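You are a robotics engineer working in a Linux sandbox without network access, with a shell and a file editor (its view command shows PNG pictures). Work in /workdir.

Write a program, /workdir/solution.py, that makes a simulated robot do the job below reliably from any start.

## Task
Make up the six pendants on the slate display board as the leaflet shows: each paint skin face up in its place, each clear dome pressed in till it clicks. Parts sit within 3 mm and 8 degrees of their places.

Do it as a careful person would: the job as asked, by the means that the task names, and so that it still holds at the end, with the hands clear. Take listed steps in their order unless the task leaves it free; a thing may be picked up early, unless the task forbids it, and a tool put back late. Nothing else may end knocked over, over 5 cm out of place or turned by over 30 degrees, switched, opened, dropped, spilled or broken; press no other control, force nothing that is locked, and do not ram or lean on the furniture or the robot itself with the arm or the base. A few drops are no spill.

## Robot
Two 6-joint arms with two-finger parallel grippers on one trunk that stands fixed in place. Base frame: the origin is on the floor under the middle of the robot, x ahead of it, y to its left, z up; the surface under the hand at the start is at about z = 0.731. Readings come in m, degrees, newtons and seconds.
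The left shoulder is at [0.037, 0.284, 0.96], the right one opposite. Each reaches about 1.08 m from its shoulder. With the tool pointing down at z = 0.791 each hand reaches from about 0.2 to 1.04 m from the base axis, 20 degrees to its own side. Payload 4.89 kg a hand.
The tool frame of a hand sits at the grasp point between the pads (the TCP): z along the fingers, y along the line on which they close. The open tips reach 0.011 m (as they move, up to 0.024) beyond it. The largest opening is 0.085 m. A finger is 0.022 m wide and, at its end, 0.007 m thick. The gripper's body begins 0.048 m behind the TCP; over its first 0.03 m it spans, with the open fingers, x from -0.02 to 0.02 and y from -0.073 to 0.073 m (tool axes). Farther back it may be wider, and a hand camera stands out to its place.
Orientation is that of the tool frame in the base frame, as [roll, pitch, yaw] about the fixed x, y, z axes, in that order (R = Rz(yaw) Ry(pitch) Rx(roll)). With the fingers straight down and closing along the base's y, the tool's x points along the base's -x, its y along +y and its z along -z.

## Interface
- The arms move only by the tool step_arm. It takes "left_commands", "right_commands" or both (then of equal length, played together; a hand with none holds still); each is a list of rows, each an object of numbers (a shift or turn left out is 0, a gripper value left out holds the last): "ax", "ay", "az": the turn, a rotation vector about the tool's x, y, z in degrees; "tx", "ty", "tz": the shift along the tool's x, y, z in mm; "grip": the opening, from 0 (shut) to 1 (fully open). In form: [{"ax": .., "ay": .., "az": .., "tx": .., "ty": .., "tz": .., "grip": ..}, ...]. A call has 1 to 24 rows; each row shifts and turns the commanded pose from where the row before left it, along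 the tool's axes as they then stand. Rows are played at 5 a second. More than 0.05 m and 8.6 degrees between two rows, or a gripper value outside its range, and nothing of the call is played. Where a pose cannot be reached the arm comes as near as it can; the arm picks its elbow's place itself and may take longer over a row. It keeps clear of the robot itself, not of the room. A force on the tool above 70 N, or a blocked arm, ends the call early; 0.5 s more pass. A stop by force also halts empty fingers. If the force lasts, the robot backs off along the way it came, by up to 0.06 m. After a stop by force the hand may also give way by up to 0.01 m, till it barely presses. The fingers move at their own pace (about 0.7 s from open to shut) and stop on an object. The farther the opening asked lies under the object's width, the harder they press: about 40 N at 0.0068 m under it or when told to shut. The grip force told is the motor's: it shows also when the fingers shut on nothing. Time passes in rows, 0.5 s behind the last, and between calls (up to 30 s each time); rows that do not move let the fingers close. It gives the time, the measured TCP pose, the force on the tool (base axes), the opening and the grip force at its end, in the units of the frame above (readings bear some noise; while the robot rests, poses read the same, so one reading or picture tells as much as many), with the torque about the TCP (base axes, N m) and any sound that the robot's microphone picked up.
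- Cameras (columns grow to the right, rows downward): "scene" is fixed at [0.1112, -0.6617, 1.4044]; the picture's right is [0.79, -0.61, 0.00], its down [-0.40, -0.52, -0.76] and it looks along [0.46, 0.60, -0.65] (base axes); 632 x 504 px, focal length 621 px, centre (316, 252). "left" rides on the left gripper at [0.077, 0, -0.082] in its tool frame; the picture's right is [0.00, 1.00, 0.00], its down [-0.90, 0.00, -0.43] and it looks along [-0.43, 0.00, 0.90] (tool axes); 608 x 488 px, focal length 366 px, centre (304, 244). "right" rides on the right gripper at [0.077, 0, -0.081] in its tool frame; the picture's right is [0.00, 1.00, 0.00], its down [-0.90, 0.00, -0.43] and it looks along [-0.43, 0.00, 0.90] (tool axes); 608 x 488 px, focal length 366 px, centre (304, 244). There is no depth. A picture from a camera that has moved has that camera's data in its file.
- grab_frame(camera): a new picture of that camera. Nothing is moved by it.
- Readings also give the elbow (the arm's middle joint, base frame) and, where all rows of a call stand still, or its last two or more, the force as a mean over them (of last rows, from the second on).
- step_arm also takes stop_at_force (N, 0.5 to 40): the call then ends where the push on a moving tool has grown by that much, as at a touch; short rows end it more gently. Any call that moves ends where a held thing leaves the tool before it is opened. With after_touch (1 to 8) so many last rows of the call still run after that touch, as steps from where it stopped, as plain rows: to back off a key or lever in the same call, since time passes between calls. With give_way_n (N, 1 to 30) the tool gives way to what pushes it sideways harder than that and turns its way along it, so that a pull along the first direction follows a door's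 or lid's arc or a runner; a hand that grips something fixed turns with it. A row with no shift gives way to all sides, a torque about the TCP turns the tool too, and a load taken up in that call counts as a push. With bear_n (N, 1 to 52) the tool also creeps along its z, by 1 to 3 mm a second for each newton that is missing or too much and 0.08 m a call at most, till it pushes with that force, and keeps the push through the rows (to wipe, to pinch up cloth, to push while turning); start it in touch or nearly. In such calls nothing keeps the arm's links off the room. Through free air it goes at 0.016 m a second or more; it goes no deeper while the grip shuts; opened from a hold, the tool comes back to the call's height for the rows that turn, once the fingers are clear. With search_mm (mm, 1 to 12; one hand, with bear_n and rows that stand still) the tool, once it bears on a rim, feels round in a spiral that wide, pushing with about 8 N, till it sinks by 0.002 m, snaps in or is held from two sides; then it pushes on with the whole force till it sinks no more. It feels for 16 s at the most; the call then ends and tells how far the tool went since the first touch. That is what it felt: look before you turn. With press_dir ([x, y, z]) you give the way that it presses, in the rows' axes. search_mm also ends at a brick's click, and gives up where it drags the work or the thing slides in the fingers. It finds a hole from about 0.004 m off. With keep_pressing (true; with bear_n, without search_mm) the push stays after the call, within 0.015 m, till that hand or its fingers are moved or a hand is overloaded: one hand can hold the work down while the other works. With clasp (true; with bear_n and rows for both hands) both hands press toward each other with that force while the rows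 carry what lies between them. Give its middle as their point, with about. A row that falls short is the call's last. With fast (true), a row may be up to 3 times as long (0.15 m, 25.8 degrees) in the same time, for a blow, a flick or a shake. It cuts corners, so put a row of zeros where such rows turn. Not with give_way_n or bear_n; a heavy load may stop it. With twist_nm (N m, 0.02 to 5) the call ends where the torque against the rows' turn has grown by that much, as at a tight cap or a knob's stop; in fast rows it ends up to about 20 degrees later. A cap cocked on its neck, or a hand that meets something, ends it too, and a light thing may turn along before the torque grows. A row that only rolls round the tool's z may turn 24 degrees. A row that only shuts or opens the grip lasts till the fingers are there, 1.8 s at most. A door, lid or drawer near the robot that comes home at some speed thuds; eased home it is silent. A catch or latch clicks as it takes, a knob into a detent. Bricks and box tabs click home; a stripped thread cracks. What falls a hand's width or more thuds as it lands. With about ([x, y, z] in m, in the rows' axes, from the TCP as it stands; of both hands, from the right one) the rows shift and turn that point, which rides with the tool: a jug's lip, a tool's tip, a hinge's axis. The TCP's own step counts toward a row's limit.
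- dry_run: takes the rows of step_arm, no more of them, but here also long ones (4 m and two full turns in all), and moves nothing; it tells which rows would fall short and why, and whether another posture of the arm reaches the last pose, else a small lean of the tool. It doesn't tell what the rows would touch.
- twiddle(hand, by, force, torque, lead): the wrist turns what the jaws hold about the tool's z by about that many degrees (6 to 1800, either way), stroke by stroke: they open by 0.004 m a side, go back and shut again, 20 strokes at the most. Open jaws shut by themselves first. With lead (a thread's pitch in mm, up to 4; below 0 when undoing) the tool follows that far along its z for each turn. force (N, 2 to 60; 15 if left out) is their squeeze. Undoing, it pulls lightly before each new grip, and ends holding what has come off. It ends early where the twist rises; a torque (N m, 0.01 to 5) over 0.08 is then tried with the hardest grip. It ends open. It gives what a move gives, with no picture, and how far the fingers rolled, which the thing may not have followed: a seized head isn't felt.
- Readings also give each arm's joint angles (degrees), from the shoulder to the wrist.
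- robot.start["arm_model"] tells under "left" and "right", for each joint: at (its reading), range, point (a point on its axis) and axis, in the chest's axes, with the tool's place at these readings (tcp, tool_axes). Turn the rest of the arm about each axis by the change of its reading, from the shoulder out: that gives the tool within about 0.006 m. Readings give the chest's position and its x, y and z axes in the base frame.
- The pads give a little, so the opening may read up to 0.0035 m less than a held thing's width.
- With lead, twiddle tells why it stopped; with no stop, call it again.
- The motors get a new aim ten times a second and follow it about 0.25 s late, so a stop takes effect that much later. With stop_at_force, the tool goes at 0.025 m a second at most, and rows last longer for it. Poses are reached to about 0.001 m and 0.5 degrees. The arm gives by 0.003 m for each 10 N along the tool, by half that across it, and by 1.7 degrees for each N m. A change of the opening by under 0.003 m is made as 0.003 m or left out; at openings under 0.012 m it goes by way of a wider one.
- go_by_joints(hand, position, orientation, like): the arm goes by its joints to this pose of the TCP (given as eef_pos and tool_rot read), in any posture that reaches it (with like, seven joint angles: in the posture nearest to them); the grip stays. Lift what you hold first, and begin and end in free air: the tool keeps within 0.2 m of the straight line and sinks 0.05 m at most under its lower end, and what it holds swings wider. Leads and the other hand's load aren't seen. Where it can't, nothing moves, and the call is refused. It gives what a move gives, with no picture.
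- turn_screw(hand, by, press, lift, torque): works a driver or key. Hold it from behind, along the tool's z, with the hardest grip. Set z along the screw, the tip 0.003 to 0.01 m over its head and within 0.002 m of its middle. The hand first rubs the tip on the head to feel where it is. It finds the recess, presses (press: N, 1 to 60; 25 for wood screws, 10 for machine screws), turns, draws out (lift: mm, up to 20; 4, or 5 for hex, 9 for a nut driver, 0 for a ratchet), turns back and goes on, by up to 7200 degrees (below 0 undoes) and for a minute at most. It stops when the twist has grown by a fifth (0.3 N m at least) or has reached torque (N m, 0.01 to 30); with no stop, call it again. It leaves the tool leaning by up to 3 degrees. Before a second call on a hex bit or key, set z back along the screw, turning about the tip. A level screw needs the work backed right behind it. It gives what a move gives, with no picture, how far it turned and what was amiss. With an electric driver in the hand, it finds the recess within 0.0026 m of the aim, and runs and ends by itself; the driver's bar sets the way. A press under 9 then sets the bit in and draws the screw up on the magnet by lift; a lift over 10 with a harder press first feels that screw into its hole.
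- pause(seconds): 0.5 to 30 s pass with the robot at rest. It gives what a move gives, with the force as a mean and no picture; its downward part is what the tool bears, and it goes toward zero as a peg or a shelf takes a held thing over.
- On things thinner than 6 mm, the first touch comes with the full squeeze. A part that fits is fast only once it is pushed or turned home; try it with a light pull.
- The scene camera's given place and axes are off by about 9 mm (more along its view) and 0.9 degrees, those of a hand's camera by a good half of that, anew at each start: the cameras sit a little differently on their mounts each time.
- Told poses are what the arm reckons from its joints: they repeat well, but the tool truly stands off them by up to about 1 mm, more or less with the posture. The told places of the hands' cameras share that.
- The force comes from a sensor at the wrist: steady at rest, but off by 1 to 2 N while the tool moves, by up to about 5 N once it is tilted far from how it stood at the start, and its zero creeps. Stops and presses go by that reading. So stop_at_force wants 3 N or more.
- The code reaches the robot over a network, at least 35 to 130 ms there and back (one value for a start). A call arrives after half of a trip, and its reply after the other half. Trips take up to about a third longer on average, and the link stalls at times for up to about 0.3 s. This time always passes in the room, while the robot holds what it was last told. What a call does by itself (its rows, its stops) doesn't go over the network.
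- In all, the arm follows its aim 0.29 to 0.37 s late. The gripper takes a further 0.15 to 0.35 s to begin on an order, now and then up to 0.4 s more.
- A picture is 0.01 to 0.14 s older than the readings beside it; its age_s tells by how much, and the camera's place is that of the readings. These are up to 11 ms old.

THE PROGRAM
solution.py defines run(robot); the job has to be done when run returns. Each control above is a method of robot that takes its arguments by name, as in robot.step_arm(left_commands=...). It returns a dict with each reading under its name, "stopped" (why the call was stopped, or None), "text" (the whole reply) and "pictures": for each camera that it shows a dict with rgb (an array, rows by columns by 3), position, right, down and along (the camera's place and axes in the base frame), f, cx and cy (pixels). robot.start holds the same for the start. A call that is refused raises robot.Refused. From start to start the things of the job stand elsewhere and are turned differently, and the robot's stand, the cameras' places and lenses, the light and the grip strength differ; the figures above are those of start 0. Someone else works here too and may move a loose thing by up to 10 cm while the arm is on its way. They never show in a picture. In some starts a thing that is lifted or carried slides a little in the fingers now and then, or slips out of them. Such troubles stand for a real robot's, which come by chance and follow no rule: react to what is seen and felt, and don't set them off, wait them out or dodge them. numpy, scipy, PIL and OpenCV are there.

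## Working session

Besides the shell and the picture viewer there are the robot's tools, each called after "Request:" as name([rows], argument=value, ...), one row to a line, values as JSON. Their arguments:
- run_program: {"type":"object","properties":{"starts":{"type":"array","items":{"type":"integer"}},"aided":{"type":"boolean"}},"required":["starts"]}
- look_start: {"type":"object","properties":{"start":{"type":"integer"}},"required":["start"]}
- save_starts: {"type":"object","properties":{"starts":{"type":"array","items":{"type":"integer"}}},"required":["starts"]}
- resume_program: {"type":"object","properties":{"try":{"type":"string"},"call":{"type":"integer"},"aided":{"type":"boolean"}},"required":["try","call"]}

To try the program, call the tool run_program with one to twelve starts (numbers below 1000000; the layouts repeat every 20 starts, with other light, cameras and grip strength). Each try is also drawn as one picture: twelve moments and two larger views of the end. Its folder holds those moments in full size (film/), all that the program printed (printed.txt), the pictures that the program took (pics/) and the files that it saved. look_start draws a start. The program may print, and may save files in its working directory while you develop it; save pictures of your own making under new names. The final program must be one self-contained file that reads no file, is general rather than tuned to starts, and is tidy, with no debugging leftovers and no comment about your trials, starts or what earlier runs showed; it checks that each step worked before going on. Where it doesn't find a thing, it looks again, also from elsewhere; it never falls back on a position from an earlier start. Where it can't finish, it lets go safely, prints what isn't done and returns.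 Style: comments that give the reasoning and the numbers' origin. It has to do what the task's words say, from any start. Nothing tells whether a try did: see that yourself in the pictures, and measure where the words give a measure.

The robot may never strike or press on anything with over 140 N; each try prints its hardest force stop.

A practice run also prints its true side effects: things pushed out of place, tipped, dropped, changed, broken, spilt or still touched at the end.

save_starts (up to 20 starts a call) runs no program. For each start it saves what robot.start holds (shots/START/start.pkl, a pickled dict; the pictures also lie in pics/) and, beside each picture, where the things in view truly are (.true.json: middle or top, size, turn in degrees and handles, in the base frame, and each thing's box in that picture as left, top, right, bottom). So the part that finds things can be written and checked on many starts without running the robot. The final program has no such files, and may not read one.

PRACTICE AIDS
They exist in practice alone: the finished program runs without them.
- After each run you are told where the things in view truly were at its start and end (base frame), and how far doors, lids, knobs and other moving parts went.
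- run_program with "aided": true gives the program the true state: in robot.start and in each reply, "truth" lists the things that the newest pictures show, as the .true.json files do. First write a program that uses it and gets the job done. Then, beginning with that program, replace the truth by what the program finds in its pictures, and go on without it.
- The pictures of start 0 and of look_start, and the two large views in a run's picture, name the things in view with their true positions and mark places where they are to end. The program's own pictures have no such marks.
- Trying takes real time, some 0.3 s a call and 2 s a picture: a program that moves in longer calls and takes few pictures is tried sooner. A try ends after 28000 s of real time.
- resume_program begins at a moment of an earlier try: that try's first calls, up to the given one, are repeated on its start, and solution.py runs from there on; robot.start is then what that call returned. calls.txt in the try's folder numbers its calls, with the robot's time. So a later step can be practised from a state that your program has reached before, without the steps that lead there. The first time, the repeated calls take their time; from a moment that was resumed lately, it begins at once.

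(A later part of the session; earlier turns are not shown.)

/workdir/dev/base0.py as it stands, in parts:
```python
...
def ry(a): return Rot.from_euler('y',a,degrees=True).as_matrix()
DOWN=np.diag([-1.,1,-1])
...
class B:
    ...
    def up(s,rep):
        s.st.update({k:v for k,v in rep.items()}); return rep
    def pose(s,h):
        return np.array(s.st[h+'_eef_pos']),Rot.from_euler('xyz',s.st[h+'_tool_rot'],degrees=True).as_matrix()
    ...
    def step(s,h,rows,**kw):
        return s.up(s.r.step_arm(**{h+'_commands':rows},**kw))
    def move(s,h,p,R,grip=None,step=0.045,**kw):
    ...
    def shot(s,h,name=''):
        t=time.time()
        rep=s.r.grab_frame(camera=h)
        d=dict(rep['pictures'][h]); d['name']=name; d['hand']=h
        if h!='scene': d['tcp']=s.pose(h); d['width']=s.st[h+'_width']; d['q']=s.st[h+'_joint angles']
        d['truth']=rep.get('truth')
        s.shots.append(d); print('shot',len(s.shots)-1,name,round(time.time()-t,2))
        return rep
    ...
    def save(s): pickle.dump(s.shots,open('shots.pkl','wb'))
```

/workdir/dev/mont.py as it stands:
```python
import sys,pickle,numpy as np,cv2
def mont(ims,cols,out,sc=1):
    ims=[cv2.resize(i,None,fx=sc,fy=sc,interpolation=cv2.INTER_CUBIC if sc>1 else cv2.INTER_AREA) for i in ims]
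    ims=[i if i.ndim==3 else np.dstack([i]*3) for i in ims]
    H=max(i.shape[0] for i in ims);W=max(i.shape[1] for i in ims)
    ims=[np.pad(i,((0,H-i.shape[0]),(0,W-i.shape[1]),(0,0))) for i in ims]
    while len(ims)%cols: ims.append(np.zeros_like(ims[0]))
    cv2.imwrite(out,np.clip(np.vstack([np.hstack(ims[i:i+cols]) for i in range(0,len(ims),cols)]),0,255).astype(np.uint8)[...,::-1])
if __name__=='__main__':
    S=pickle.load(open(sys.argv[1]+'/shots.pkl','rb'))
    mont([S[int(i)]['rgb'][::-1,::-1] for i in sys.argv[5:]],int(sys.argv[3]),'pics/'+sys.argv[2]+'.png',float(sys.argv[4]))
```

View /workdir/pics/z.png

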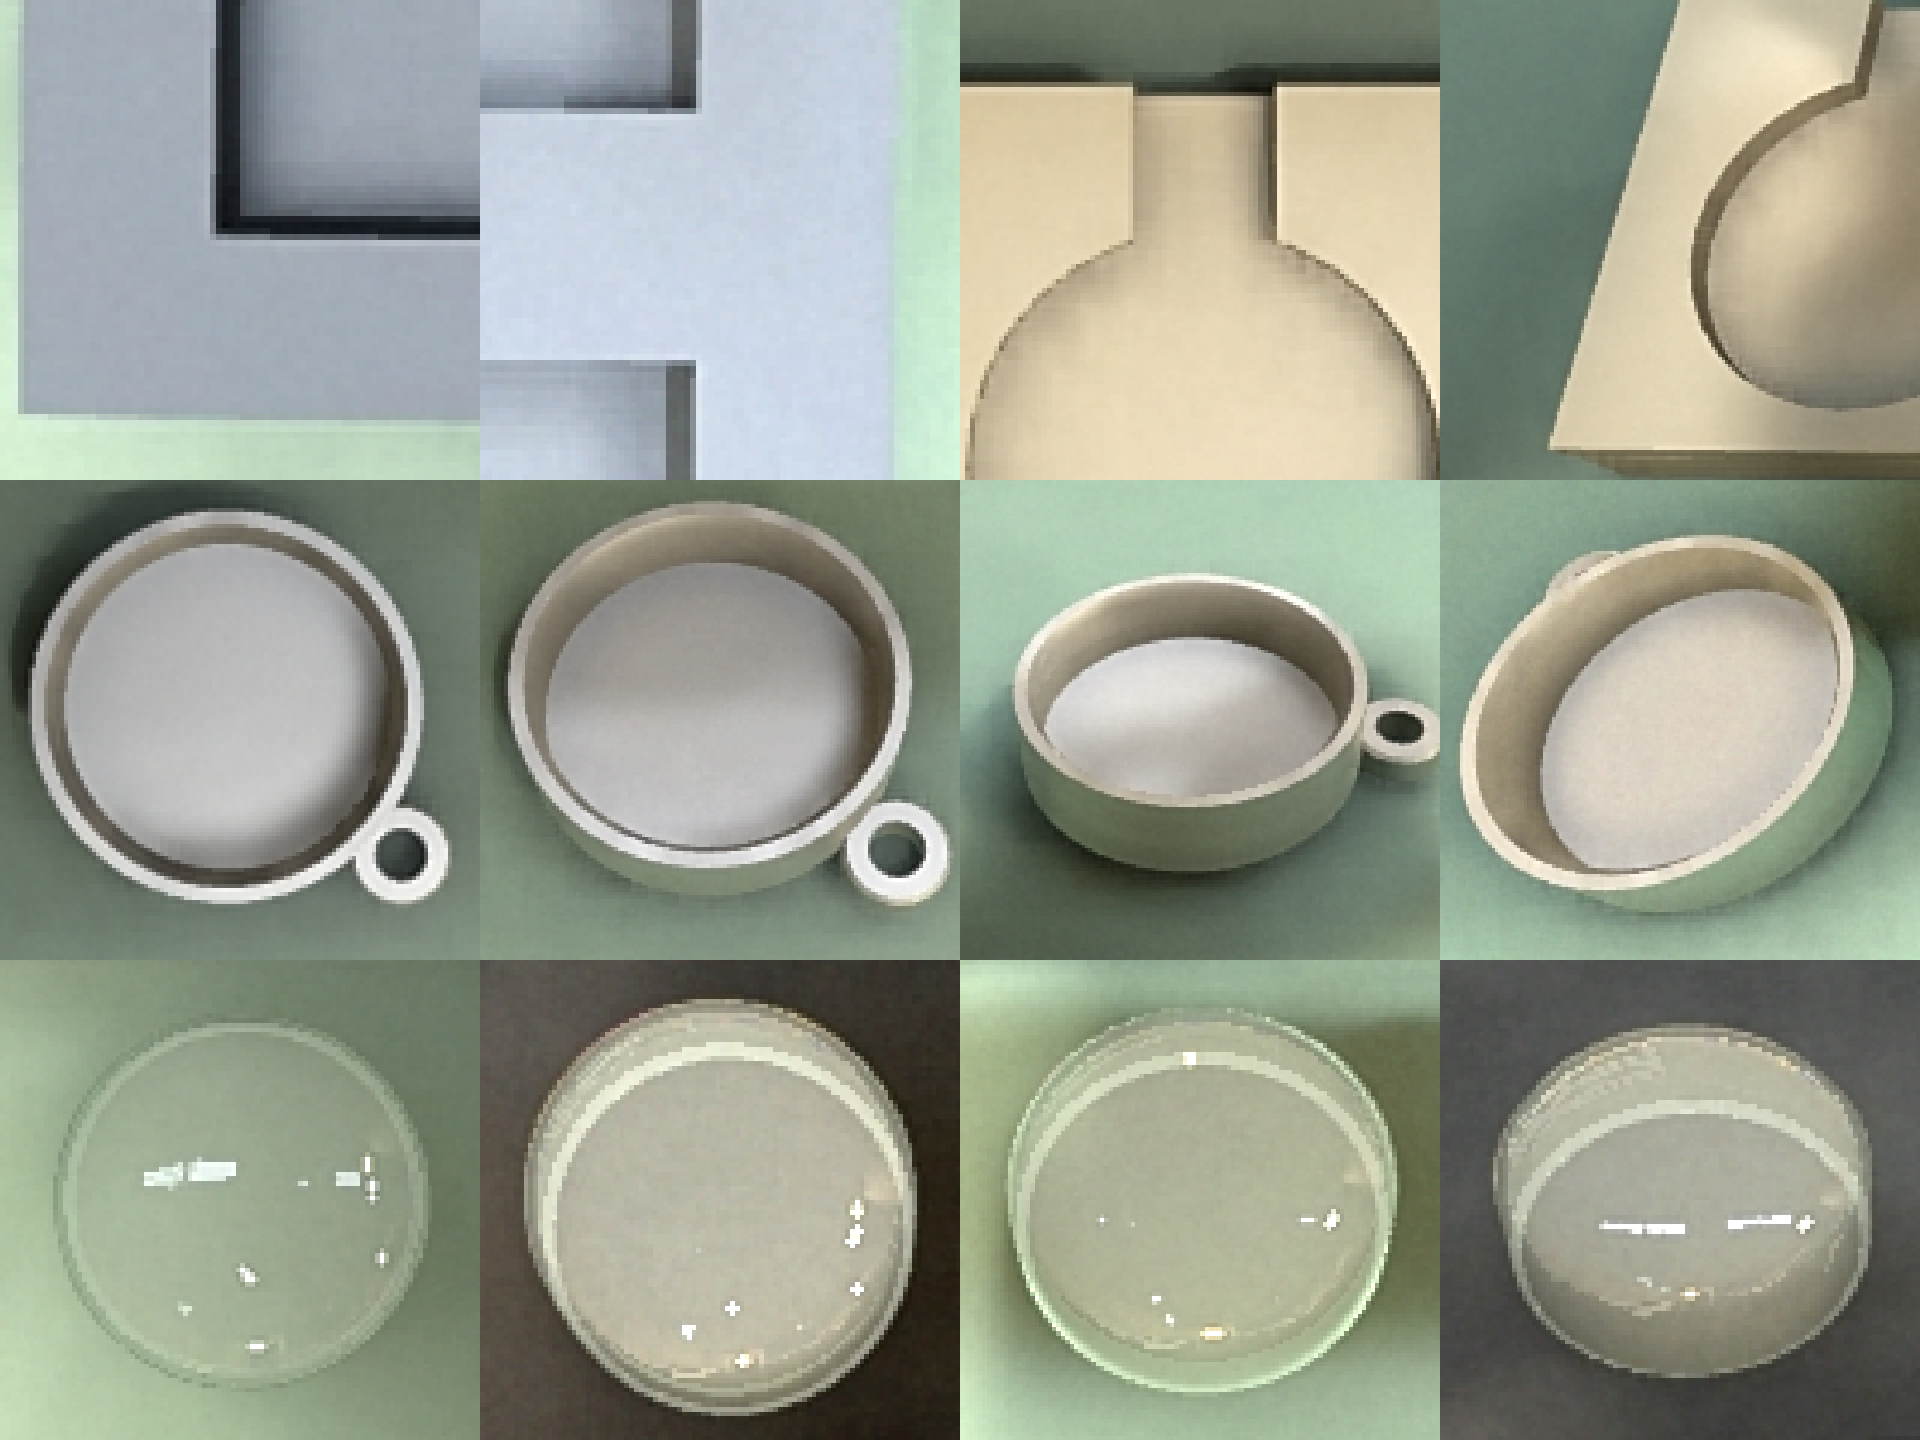

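View /workdir/pics/z2.png

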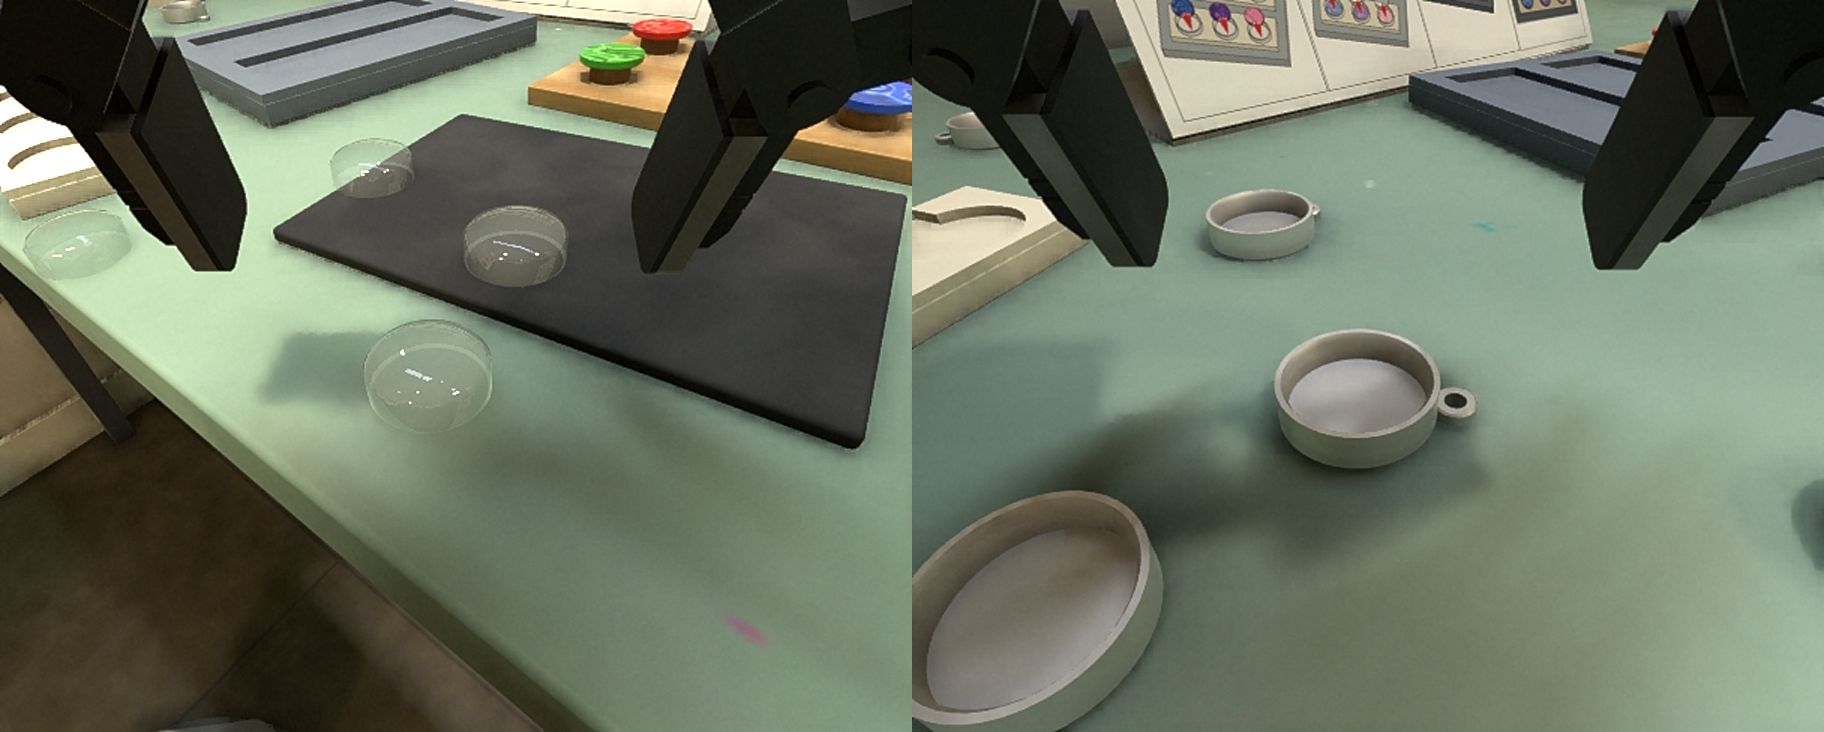

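```bash
cd /workdir; cat > dev/meas.py <<'E'
import pickle,numpy as np,cv2,sys
sys.path.insert(0,'dev')
from mont import mont
from scipy.spatial.transform import Rotation as Rot
from scipy.ndimage import map_coordinates
from scipy.optimize import least_squares
np.set_printoptions(precision=3,suppress=True,linewidth=160)
def rz(a): return Rot.from_euler('z',a,degrees=True).as_matrix()
def rv(v): return Rot.from_rotvec(v,degrees=True).as_matrix()
def seg(a,b,n):
    a=np.array(a,float);b=np.array(b,float);t=np.linspace(0.04,0.96,n)[:,None]
    return np.hstack([a+(b-a)*t,np.tile((b-a)/np.linalg.norm(b-a),(n,1))])
def rect(x0,x1,y0,y1,z,n=40,m=20):
    return np.vstack([seg([x0,y0,z],[x1,y0,z],n),seg([x1,y0,z],[x1,y1,z],m),seg([x1,y1,z],[x0,y1,z],n),seg([x0,y1,z],[x0,y0,z],m)])
def circ(x,y,z,r,n=60,a0=0,a1=360):
    a=np.radians(np.linspace(a0,a1,n,endpoint=False))
    return np.c_[x+r*np.cos(a),y+r*np.sin(a),z+0*a,-np.sin(a),np.cos(a),0*a]
def proj(s,P,cal=np.zeros(6),df=0,k=0):
    C=np.array([s['right'],s['down'],s['along']]).T
    c=s['position']*1000+C@cal[:3];C=C@rv(cal[3:])
    Q=(P-c)@C;u=Q[:,:2]/Q[:,2:]
    u=u*(1+k*(u**2).sum(1,keepdims=True))
    return u*s['f']*(1+df)+[s['cx']-.5,s['cy']-.5]
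def edges(s,uv,n,r):
    if 'im' not in s: s['im']=cv2.GaussianBlur(s['rgb'].astype(np.float32),(0,0),0.7)
    t=np.arange(-r-.5,r+.51,.25)
    X=(uv[:,None]+t[None,:,None]*n[:,None]).astype(np.float32)
    pr=cv2.remap(s['im'],X[...,0],X[...,1],cv2.INTER_CUBIC)
    g=np.linalg.norm(pr[:,4:]-pr[:,:-4],axis=2);tt=t[2:-2]
    i=np.argmax(g,1);ok=(i>0)&(i<len(tt)-1);i=np.clip(i,1,len(tt)-2);j=np.arange(len(i))
    d=tt[i]+.25*.5*(g[j,i-1]-g[j,i+1])/(g[j,i-1]-2*g[j,i]+g[j,i+1]-1e-9)
    ok&=(g[j,i]>5)&(uv[:,0]>5)&(uv[:,0]<602)&(uv[:,1]>5)&(uv[:,1]<482)
    if s['width']>.08: ok&=~((uv[:,1]>300)&(abs(uv[:,0]-304)>115))
    return uv+d[:,None]*n,ok
def fit(views,fun,x,rs=(8,4,2,1.5,1.2),prior=None):
    x=np.array(x,float)
    for r in rs:
        obs=[]
        for i,s in enumerate(views):
            a,b=fun(x,i);t=b-a;t/=np.linalg.norm(t,axis=1,keepdims=True);n=np.c_[t[:,1],-t[:,0]]
            obs.append((*edges(s,a,n,r),n))
        def res(x): return np.concatenate([((fun(x,i)[0]-e)*n).sum(1)[ok] for i,(e,ok,n) in enumerate(obs)]+([prior(x)] if prior else []))
        o=least_squares(res,x,loss='cauchy',f_scale=max(.25,r/5));x=o.x
    print('n',len(o.fun),'mad',np.median(abs(o.fun)))
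    return x
def draw(s,uv,sc=2,box=None):
    im=cv2.resize(np.clip(s['rgb']*1.3,0,255).astype(np.uint8),None,fx=sc,fy=sc,interpolation=cv2.INTER_CUBIC)
    for u in uv: cv2.circle(im,tuple(np.round((u+.5)*sc-.5).astype(int)),1,(255,0,0),-1)
    if box:
        c=(uv.mean(0)*sc).astype(int);im=im[max(0,c[1]-box):c[1]+box,max(0,c[0]-box):c[0]+box]
    return im[::-1,::-1]
def place(M,t,R): return M[:,:3]@R.T+t,(M[:,:3]+.1*M[:,3:])@R.T+t
E
cat > dev/m2.py <<'E'
from meas import *
S=pickle.load(open('runs/003_start0/shots.pkl','rb'))
V=S[5:9]
def f0(x,i):
    M=rect(-105,105,-85,85,0,60,50)
    return [proj(V[i],P,x[6*i:6*i+6]) for P in place(M,[547,93,749],rz(170))]
x=fit(V,f0,np.zeros(24),(14,10,6,3,2));print(x.reshape(4,6))
def f1(x,i):
    d=x[24:]
    M=np.vstack([rect(-105,105,-85,85,0,60,50),rect(*d[:4],0),rect(*d[4:8],0)])
    return [proj(V[i],P,x[6*i:6*i+6],0,d[8]) for P in place(M,[547,93,749],rz(170))]
x=fit(V,f1,np.r_[x,-88.6,88.6,10.4,69.6,-88.6,88.6,-69.6,-10.4,0],(2,1.5,1.2));print(x[:24].reshape(4,6),x[24:])
d=x[24:]
def f2(x,i):
    M=np.vstack([rect(-105,105,-85,85,0,60,50),rect(*d[:4],0),rect(*d[4:8],0)])
    return [proj(V[i],P,x[:6],x[10],d[8]) for P in place(M,x[6:9],rz(x[9]))]
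y=fit(V,f2,np.r_[x[:6],547,93,749,170,0],(4,2,1.5,1.2),lambda x:x[:3]/3);print(y)
cal=y[:6]
V=S[9:11]
def strip(d):
    M=[rect(-88,88,-29,29,0)]
    for k in(-1,0,1):
        M+=[circ(k*d[0],d[1],0,d[2],50,112,428),seg([k*d[0]-d[3],16,0],[k*d[0]-d[3],28,0],10),seg([k*d[0]+d[3],16,0],[k*d[0]+d[3],28,0],10)]
    return np.vstack(M)
def f3(x,i): return [proj(V[i],P,cal,0,d[8]) for P in place(strip(x[12:]),x[6*i:6*i+3],rv(x[6*i+3:6*i+6])@rz(-104))]
x=fit(V,f3,[352,114,745,0,0,0]*2+[57,-4,20.5,6],(4,3,2,1.5,1.2));print(x)
ims=[draw(V[i],f3(x,i)[0],1.5) for i in range(2)]
mont(ims,2,'pics/z.png')
V=S[11:14]
def bez(d): return np.vstack([circ(0,0,0,d[0]),circ(0,0,0,d[1]),circ(0,d[2],d[3],d[4],20,-40,220),circ(0,d[2],d[3],d[5],20),circ(0,0,d[6],d[1],20,-210,-110)])
def f4(x,i): return [proj(V[i],P,cal,0,d[8]) for P in place(bez(x[10:]),x[3*i:3*i+3],rz(x[9]))]
c=np.array([455,362,743])-rz(140)@[0,4.8,0]
x=fit(V,f4,[*c]*3+[140,19.8,18,24.6,-2,5,2.5,-10],(2.5,2,2,1.5,1.2),lambda x:(x[[2,5,8]]-743)*1);print(x,c)
mont([draw(V[i],f4(x,i)[0],4,320) for i in range(3)],3,'pics/z2.png')
E
PYTHONPATH=dev python3 dev/m2.py
```

```text
Traceback (most recent call last):
  File "/workdir/dev/m2.py", line 1, in <module>
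    from meas import *
  File "/workdir/dev/meas.py", line 1, in <module>
    import pickle,numpy as np,cv2,sys
ModuleNotFoundError: No module named 'cv2'
```

View /workdir/pics/z2.png

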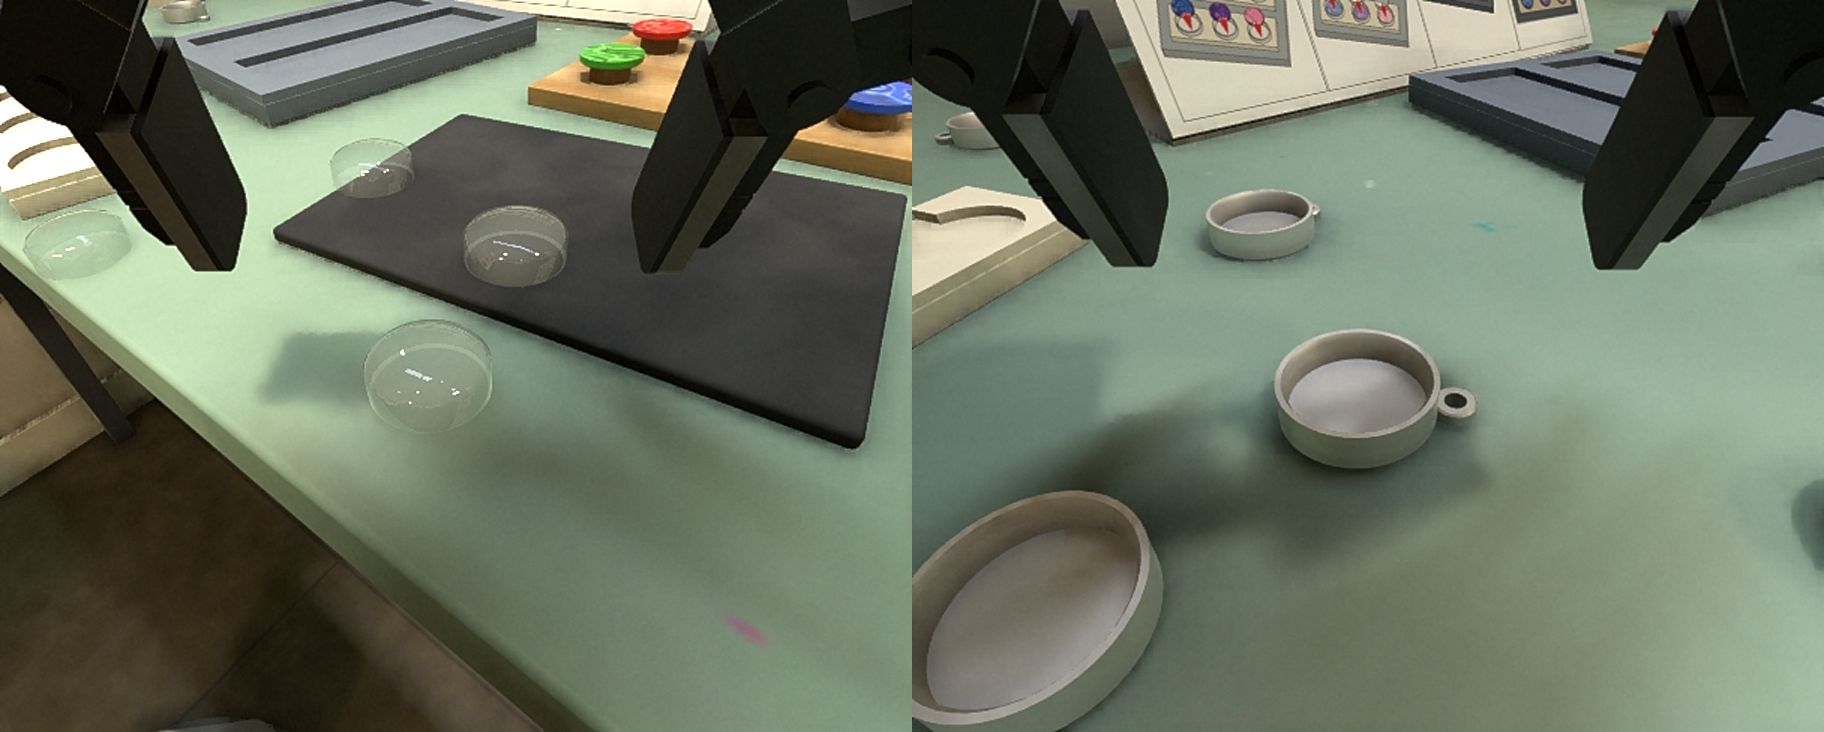

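```bash
cd /workdir; python3 dev/m2.py
```

```text
n 469 mad 0.08591649971155155
[[-11.939   0.251   7.592   0.115   0.49   -0.324]
 [  3.133   4.216   7.728   0.214   0.443  -0.342]
 [-12.215   2.448   7.507  -0.035   0.399  -0.351]
 [  2.336   3.567   7.548   0.298   0.46   -0.298]]
n 996 mad 0.09702084531745142
[[-11.923   0.374   7.684   0.142   0.486  -0.312]
 [  2.921   4.086   7.811   0.178   0.489  -0.319]
 [-12.606   3.187   7.667   0.139   0.497  -0.275]
 [  2.297   3.374   7.676   0.243   0.466  -0.285]] [-88.61   88.546  10.312  69.537 -88.566  88.499 -69.593 -10.336  -0.002]
n 411 mad 0.2226148747241383
[-14.797   1.256   0.047   0.954   0.902  11.279 546.832  92.471 757.72  158.521  -0.003]
n 65 mad 0.18576223898518077
[351.913 114.204 745.493   0.715   0.794   0.056 351.291 114.883 746.133  -0.466   2.635  -1.271  57.071  -3.607  21.285   4.984]
n 77 mad 0.15225198225196956
[456.799 365.281 742.961 456.981 365.399 743.086 454.958 364.52  742.965 140.855  19.89   17.751  22.737   0.943   5.894   2.97   -9.793] [458.085 365.677 743.   ]
```

```bash
cd /workdir; sed -i 's/x=fit(V,f0,np.zeros(24),(14,10,6,3,2))/x=fit(V,f0,[2.6,3.7,7.7,.2,.47,-.3]*4,(6,3,2))/' dev/m2.py; python3 dev/m2.py
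```

```text
n 502 mad 0.09560455683915282
[[ 3.129  3.725  7.654  0.275  0.517 -0.29 ]
 [ 3.14   4.202  7.727  0.21   0.442 -0.342]
 [ 3.082  3.574  7.595  0.238  0.437 -0.296]
 [ 2.302  3.558  7.545  0.295  0.468 -0.296]]
n 1340 mad 0.09176640783336901
[[ 3.06   3.494  7.656  0.231  0.527 -0.291]
 [ 2.91   4.112  7.696  0.188  0.488 -0.319]
 [ 2.866  3.695  7.587  0.267  0.497 -0.274]
 [ 2.324  3.455  7.559  0.265  0.461 -0.286]] [-88.635  88.55   10.321  69.572 -88.589  88.496 -69.603 -10.333   0.   ]
n 1342 mad 0.12351961513848161
[  2.395   4.117   6.812   0.333   0.577  -3.909 547.259  92.497 749.659 173.618   0.001]
n 625 mad 0.08005839047929506
[352.09  113.552 746.079  -0.006  -0.114   3.431 351.44  114.137 746.061  -1.431   0.346   3.141  57.905  -3.979  20.554   6.241]
n 404 mad 0.15536241044244326
[457.952 365.692 742.971 457.737 365.263 743.06  459.77  364.416 740.464 139.614  20.099  18.545  25.151  -2.139   4.869   2.761 -10.24 ] [458.085 365.677 743.   ]
```

View /workdir/pics/z2.png

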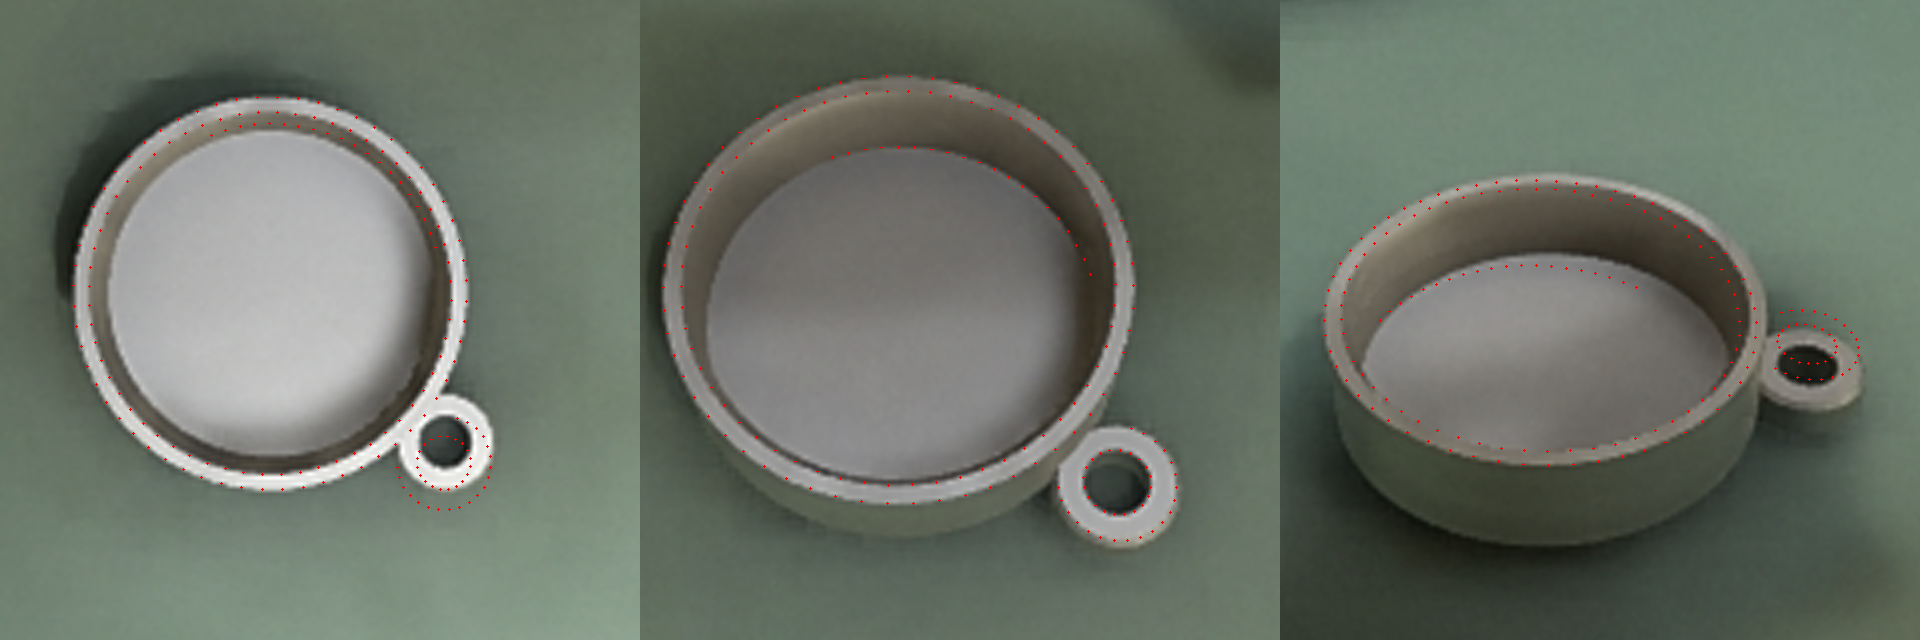

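```bash
cd /workdir; cat > dev/m3.py <<'E'
from meas import *
S=pickle.load(open('runs/003_start0/shots.pkl','rb'))
cal=np.array([2.8,3.7,7.6,0.24,0.49,-0.29])
V=S[9:11]
def strip(d):
    M=[rect(-88,88,-29,29,0)]
    for k in(-1,0,1):
        M+=[circ(k*d[0],d[1],0,d[2],50,112,428),seg([k*d[0]-d[3],16,0],[k*d[0]-d[3],28,0],10),seg([k*d[0]+d[3],16,0],[k*d[0]+d[3],28,0],10),seg([k*d[0]-4,29,d[5]],[k*d[0]+4,29,d[5]],8)]
    M+=[circ(d[0],d[1],d[4],d[2],30,-40,60),circ(-d[0],d[1],d[4],d[2],30,120,220)]
    return np.vstack(M)
def f3(x,i): return [proj(V[i],P,cal) for P in place(strip(x[12:]),x[6*i:6*i+3],rv(x[6*i+3:6*i+6])@rz(-104))]
x=fit(V,f3,[352,114,745,0,0,0]*2+[58,-4,20.6,6.2,-5,-5],(2,2,1.5,1.2));print(x)
V=S[11:14]
def bez(d): return np.vstack([circ(0,0,0,d[0]),circ(0,0,0,d[1]),circ(0,d[2],d[3],d[4],20,-40,220),circ(0,d[2],d[3],d[5],20),circ(0,0,d[6],d[7],40,-230,-70)])
def f4(x,i): return [proj(V[i],P,cal) for P in place(bez(x[10:]),x[3*i:3*i+3],rz(x[9]))]
c=np.array([455,362,743])-rz(140)@[0,4.8,0]
x=fit(V,f4,[*c]*3+[140,20,18.4,24.8,-5,5,2.6,-10,18],(3,2,2,1.5,1.2),lambda x:(x[[2,5,8]]-743)*1);print(x,c)
ims=[draw(V[i],f4(x,i)[0],4,320) for i in range(3)]
V=S[5:9]
def f1(x,i):
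    M=np.vstack([rect(-105,105,-85,85,0,60,50),rect(-88.6,88.6,10.4,69.6,0),rect(-88.6,88.6,-69.6,-10.4,0)]+[seg([a*88.6,b*15,x[24]],[a*88.6,b*65,x[24]],20) for a in(1,-1) for b in(1,-1)])
    return [proj(V[i],P,x[6*i:6*i+6]) for P in place(M,[547,93,749],rz(170))]
print(fit(V,f1,[*cal]*4+[-5],(2,1.5,1.2))[24:])
V=S[14:17]
def f5(x,i):
    M=np.vstack([circ(a*x[19]/2,b*x[19],0,x[18]) for a in(-1,1) for b in(-1,0,1)])
    return [proj(V[i],P,x[6*i:6*i+6]) for P in place(M,[595.3,-166,754],rz(.3))]
x=fit(V,f5,[0]*18+[17,62],(10,8,5,3,2,1.5,1.2),lambda x:np.r_[(x[19:]-62)*100,x[3:6],x[9:12]]);print(x[:18].reshape(3,6),x[18:])
calr=x[6:12]
V=S[18:21]
for s in V:
    P=np.vstack([circ(335,-175,731,17.5),circ(335,-175,731+11,17.5),circ(335,-175,746,1,6)])[:,:3]
    ims.append(draw(s,proj(s,P,calr),6,320))
mont(ims,3,'pics/z2.png')
E
python3 dev/m3.py
```

```text
n 774 mad 0.08422767708123788
[351.898 114.036 745.277  -0.107  -0.152  -0.18  351.685 114.444 745.265  -0.035  -0.077  -0.164  57.91   -3.978  20.554   6.244  -3.848  -4.701]
n 522 mad 0.0851535640715764
[457.907 365.814 743.078 457.73  365.593 742.9   457.956 365.845 742.989 139.842  19.975  18.452  24.127  -5.276   4.974   2.762  -8.316  17.454] [458.085 365.677 743.   ]
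n 1594 mad 0.10398941565670054
[-4.738]
n 1013 mad 0.1298740039414278
[[-1.959  0.485 -2.685 -0.168 -0.262 -0.028]
 [-1.482  0.285 -2.547 -0.248 -0.326 -0.038]
 [-1.536 -0.154 -2.729 -0.378 -0.493 -0.093]] [16.996 62.   ]
```

View /workdir/pics/z2.png

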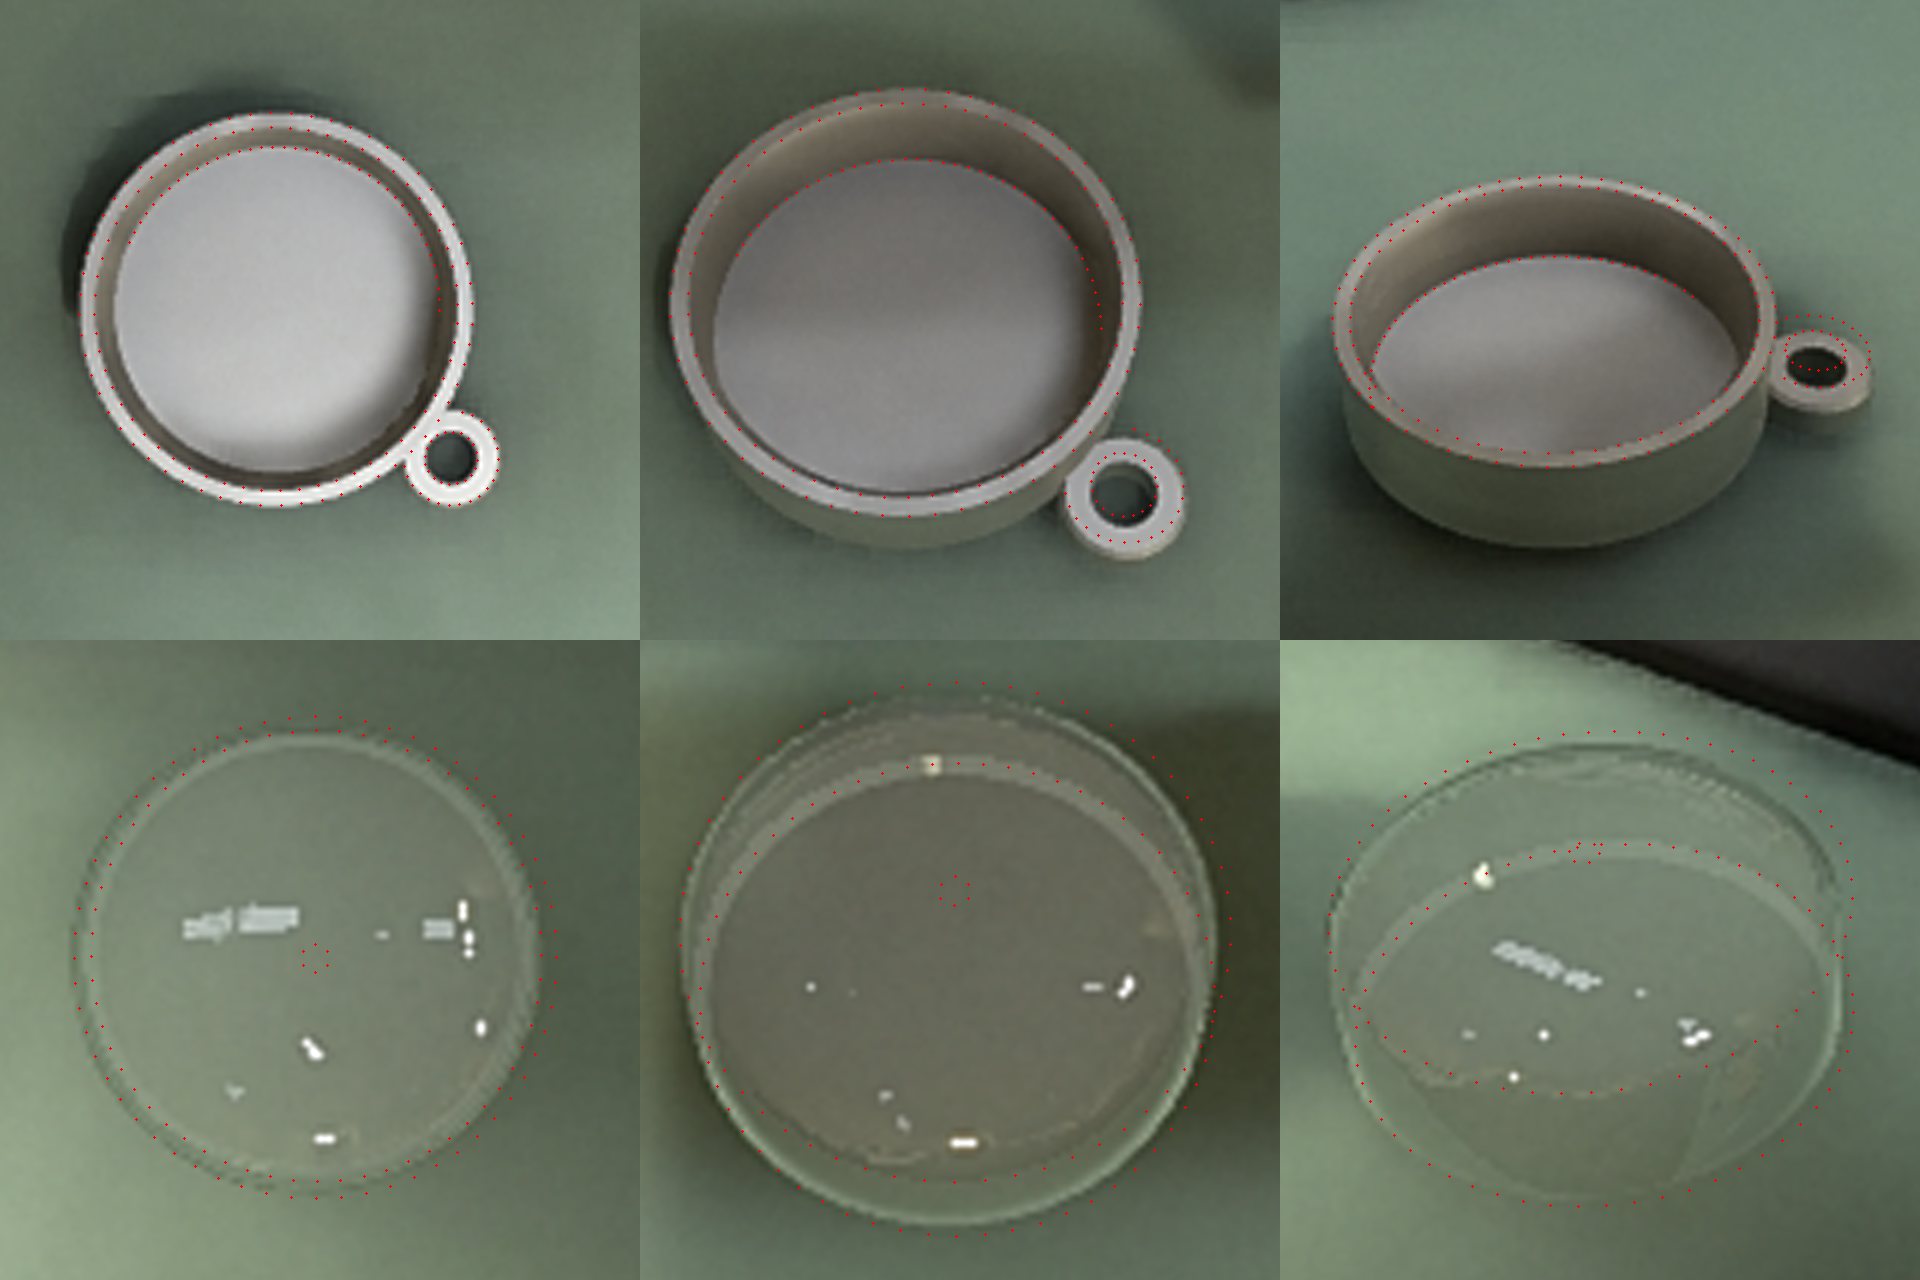

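```bash
cd /workdir; sed -i 's/140,20,18.4,24.8,-5,5,2.6,-10,18/140,20,18.4,24.6,-8,5,2.6,-9,17.6/' dev/m3.py; python3 dev/m3.py | sed -n 4p
cat dev/base0.py > solution.py; cat >> solution.py <<'E'
def run(robot):
    b=B(robot); h='left'
    def cam():
        d=robot.grab_frame(camera=h)['pictures'][h]; return d['position']*1000, np.round(np.degrees([d['right'][0],d['right'][2],d['along'][0]-.4305]),3)
    def show(t): 
        p,R=b.pose(h); print(t,np.round(p*1000,1),b.st[h+'_tool_rot'],b.st[h+'_ft_force'],b.st[h+'_width'],b.st['time'],b.st['stopped'],*cam())
    b.move(h,[0.45,0.24,0.80],DOWN); show('arrive')
    for i in range(2):
        b.up(robot.pause(seconds=.5)); show('pause')
    for i in range(2):
        b.step(h,[{'tx':0}]); show('zero')
    for k in('tx','ty','tz'):
        for d in (10,-10,.3,.3,.3,-.3,-.3,-.3):
            b.step(h,[{k:d}]); show(f'{k} {d}')
    for d in (40,-40):
        b.step(h,[{'tx':d},{'tx':0},{'tx':0}]); show(f'tx {d} zz')
    for w in (85,58,40,0):
        b.move(h,[0.45,0.24,0.765],DOWN,grip=w/85); show('above')
        rep=b.step(h,[{'tz':1.2}]*24,stop_at_force=4); show(f'touch {w}'); b.shot(h,'touch')
        if w==85: print(rep['text'])
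        for i in range(3):
            b.step(h,[{'tz':-.5},{'tz':0},{'tz':0}]); show('up')
    b.move(h,[0.45,0.3,0.85],DOWN,grip=1)
    for p,tilt,yaw in [((.36,.42),0,0),((.34,.42),0,0),((.32,.42),0,0),((.32,.42),0,90),((.32,.42),0,-90),((.30,.42),0,90),((.28,.42),25,0),((.23,.42),25,0),((.23,.42),35,0),((.21,.42),45,0),((.23,.14),0,0),((.23,.14),0,90),((.26,.14),0,0),((.28,.14),0,0),((.97,.42),0,0),((.99,.42),0,0),((1.05,.42),-25,0)]:
        p0,R0=b.pose(h); R=rz(yaw)@DOWN@ry(tilt); t=R0.T@(np.array([*p,.758])-p0)*1000; rv=Rot.from_matrix(R0.T@R).as_rotvec(degrees=True)
        t0=time.time()
        rep=robot.dry_run(left_commands=[dict(zip(('tx','ty','tz','ax','ay','az'),map(float,[*t,*rv])))])
        print(p,tilt,yaw,round(time.time()-t0,2),{k:v for k,v in rep.items() if k!='text'})
    b.save()
E
```

```text
[457.901 365.82  743.099 457.74  365.593 742.885 457.962 365.838 742.977 139.849  19.975  18.455  24.43   -7.433   5.038   2.819  -8.315  17.459] [458.085 365.677 743.   ]
```

Request:
run_program(starts=[0], aided=true)

```text
start 0: the program ran to its end; ended at 68 s after 124 calls; force stops 0; side effects: none; picture: runs/004_start0/film.png
truly, at the start (base frame, m): slate display board middle [0.547, 0.093, 0.74], turned 170.0 degrees; display strip middle [0.352, 0.114, 0.738], turned -104.0 degrees; display strip middle [0.578, 0.477, 0.738], turned -60.0 degrees; pendant bezel middle [0.455, 0.362, 0.737], turned 140.0 degrees; red paint skin disc middle [0.626, -0.104, 0.752], turned -90.0 degrees; pendant bezel middle [0.318, 0.487, 0.737], turned -79.0 degrees; yellow paint skin disc middle [0.627, -0.228, 0.752], turned -90.0 degrees; pendant bezel middle [0.353, 0.299, 0.737], turned -165.0 degrees; green paint skin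 disc middle [0.564, -0.104, 0.752], turned -90.0 degrees; pendant bezel middle [0.559, 0.329, 0.737], turned -169.0 degrees; blue paint skin disc middle [0.565, -0.228, 0.752], turned -90.0 degrees; pendant bezel middle [0.761, 0.391, 0.737], turned -27.0 degrees; purple paint skin disc middle [0.564, -0.166, 0.752], turned -90.0 degrees; pendant bezel middle [0.455, 0.446, 0.737], turned -44.0 degrees; pink paint skin disc middle [0.626, -0.166, 0.752], turned -90.0 degrees; clear dome middle [0.335, -0.175, 0.739], turned 94.0 degrees
truly, at the end (base frame, m): slate display board middle [0.547, 0.093, 0.74], turned 170.0 degrees; display strip middle [0.352, 0.114, 0.738], turned -104.0 degrees; display strip middle [0.578, 0.477, 0.738], turned -60.0 degrees; pendant bezel middle [0.455, 0.362, 0.737], turned 140.0 degrees; red paint skin disc middle [0.626, -0.104, 0.752], turned -90.0 degrees; pendant bezel middle [0.318, 0.487, 0.737], turned -79.0 degrees; yellow paint skin disc middle [0.627, -0.228, 0.752], turned -90.0 degrees; pendant bezel middle [0.353, 0.299, 0.737], turned -165.0 degrees; green paint skin disc middle [0.564, -0.104, 0.752], turned -90.0 degrees; pendant bezel middle [0.559, 0.329, 0.737], turned -169.0 degrees; blue paint skin disc middle [0.565, -0.228, 0.752], turned -90.0 degrees; pendant bezel middle [0.761, 0.391, 0.737], turned -27.0 degrees; purple paint skin disc middle [0.564, -0.166, 0.752], turned -90.0 degrees; pendant bezel middle [0.455, 0.446, 0.737], turned -44.0 degrees; pink paint skin disc middle [0.626, -0.166, 0.752], turned -90.0 degrees; clear dome middle [0.335, -0.175, 0.739], turned 94.0 degrees
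1, 0.746]}], 'pictures': {}}
(1.05, 0.42) -25 0 0.08 {'stopped': None, 'every row is in reach': '', 'truth': [{'name': 'slate display board', 'centre': [0.547, 0.093, 0.74], 'size': [0.21, 0.17, 0.018], 'yaw': 170.0, 'tilt': 0, 'foot_top_z': [0.731, 0.749]}, {'name': 'display strip', 'centre': [0.352, 0.114, 0.738], 'size': [0.176, 0.058, 0.014], 'yaw': -104.0, 'tilt': 0, 'foot_top_z': [0.731, 0.745]}, {'name': 'display strip', 'centre': [0.578, 0.477, 0.738], 'size': [0.176, 0.058, 0.014], 'yaw': -60.0, 'tilt': 0, 'foot_top_z': [0.731, 0.745]}, {'name': 'pendant bezel', 'centre': [0.455, 0.362, 0.737], 'size': [0.04, 0.05, 0.012], 'yaw': 140.0, 'tilt': 0, 'foot_top_z': [0.731, 0.743]}, {'name': 'red paint skin disc', 'centre': [0.626, -0.104, 0.752], 'size': [0.034, 0.034, 0.004], 'yaw': -90.0, 'tilt': 0, 'foot_top_z': [0.75, 0.754]}, {'name': 'pendant bezel', 'centre': [0.318, 0.487, 0.737], 'size': [0.04, 0.05, 0.012], 'yaw': -79.0, 'tilt': 0, 'foot_top_z': [0.731, 0.743]}, {'name': 'yellow paint skin disc', 'centre': [0.627, -0.228, 0.752], 'size': [0.034, 0.034, 0.004], 'yaw': -90.0, 'tilt': 0, 'foot_top_z': [0.75, 0.754]}, {'name': 'pendant bezel', 'centre': [0.353, 0.299, 0.737], 'size': [0.04, 0.05, 0.012], 'yaw': -165.0, 'tilt': 0, 'foot_top_z': [0.731, 0.743]}, {'name': 'green paint skin disc', 'centre': [0.564, -0.104, 0.752], 'size': [0.034, 0.034, 0.004], 'yaw': -90.0, 'tilt': 0, 'foot_top_z': [0.75, 0.754]}, {'name': 'pendant bezel', 'centre': [0.559, 0.329, 0.737], 'size': [0.04, 0.05, 0.012], 'yaw': -169.0, 'tilt': 0, 'foot_top_z': [0.731, 0.743]}, {'name': 'blue paint skin disc', 'centre': [0.565, -0.228, 0.752], 'size': [0.034, 0.034, 0.004], 'yaw': -90.0, 'tilt': 0, 'foot_top_z': [0.75, 0.754]}, {'name': 'pendant bezel', 'centre': [0.761, 0.391, 0.737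], 'size': [0.04, 0.05, 0.012], 'yaw': -27.0, 'tilt': 0, 'foot_top_z': [0.731, 0.743]}, {'name': 'purple paint skin disc', 'centre': [0.564, -0.166, 0.752], 'size': [0.034, 0.034, 0.004], 'yaw': -90.0, 'tilt': 0, 'foot_top_z': [0.75, 0.754]}, {'name': 'pendant bezel', 'centre': [0.455, 0.446, 0.737], 'size': [0.04, 0.05, 0.012], 'yaw': -44.0, 'tilt': 0, 'foot_top_z': [0.731, 0.743]}, {'name': 'pink paint skin disc', 'centre': [0.626, -0.166, 0.752], 'size': [0.034, 0.034, 0.004], 'yaw': -90.0, 'tilt': 0, 'foot_top_z': [0.75, 0.754]}, {'name': 'clear dome', 'centre': [0.335, -0.175, 0.739], 'size': [0.035, 0.035, 0.015], 'yaw': 94.0, 'tilt': 0, 'foot_top_z': [0.731, 0.746]}], 'pictures': {}}
```

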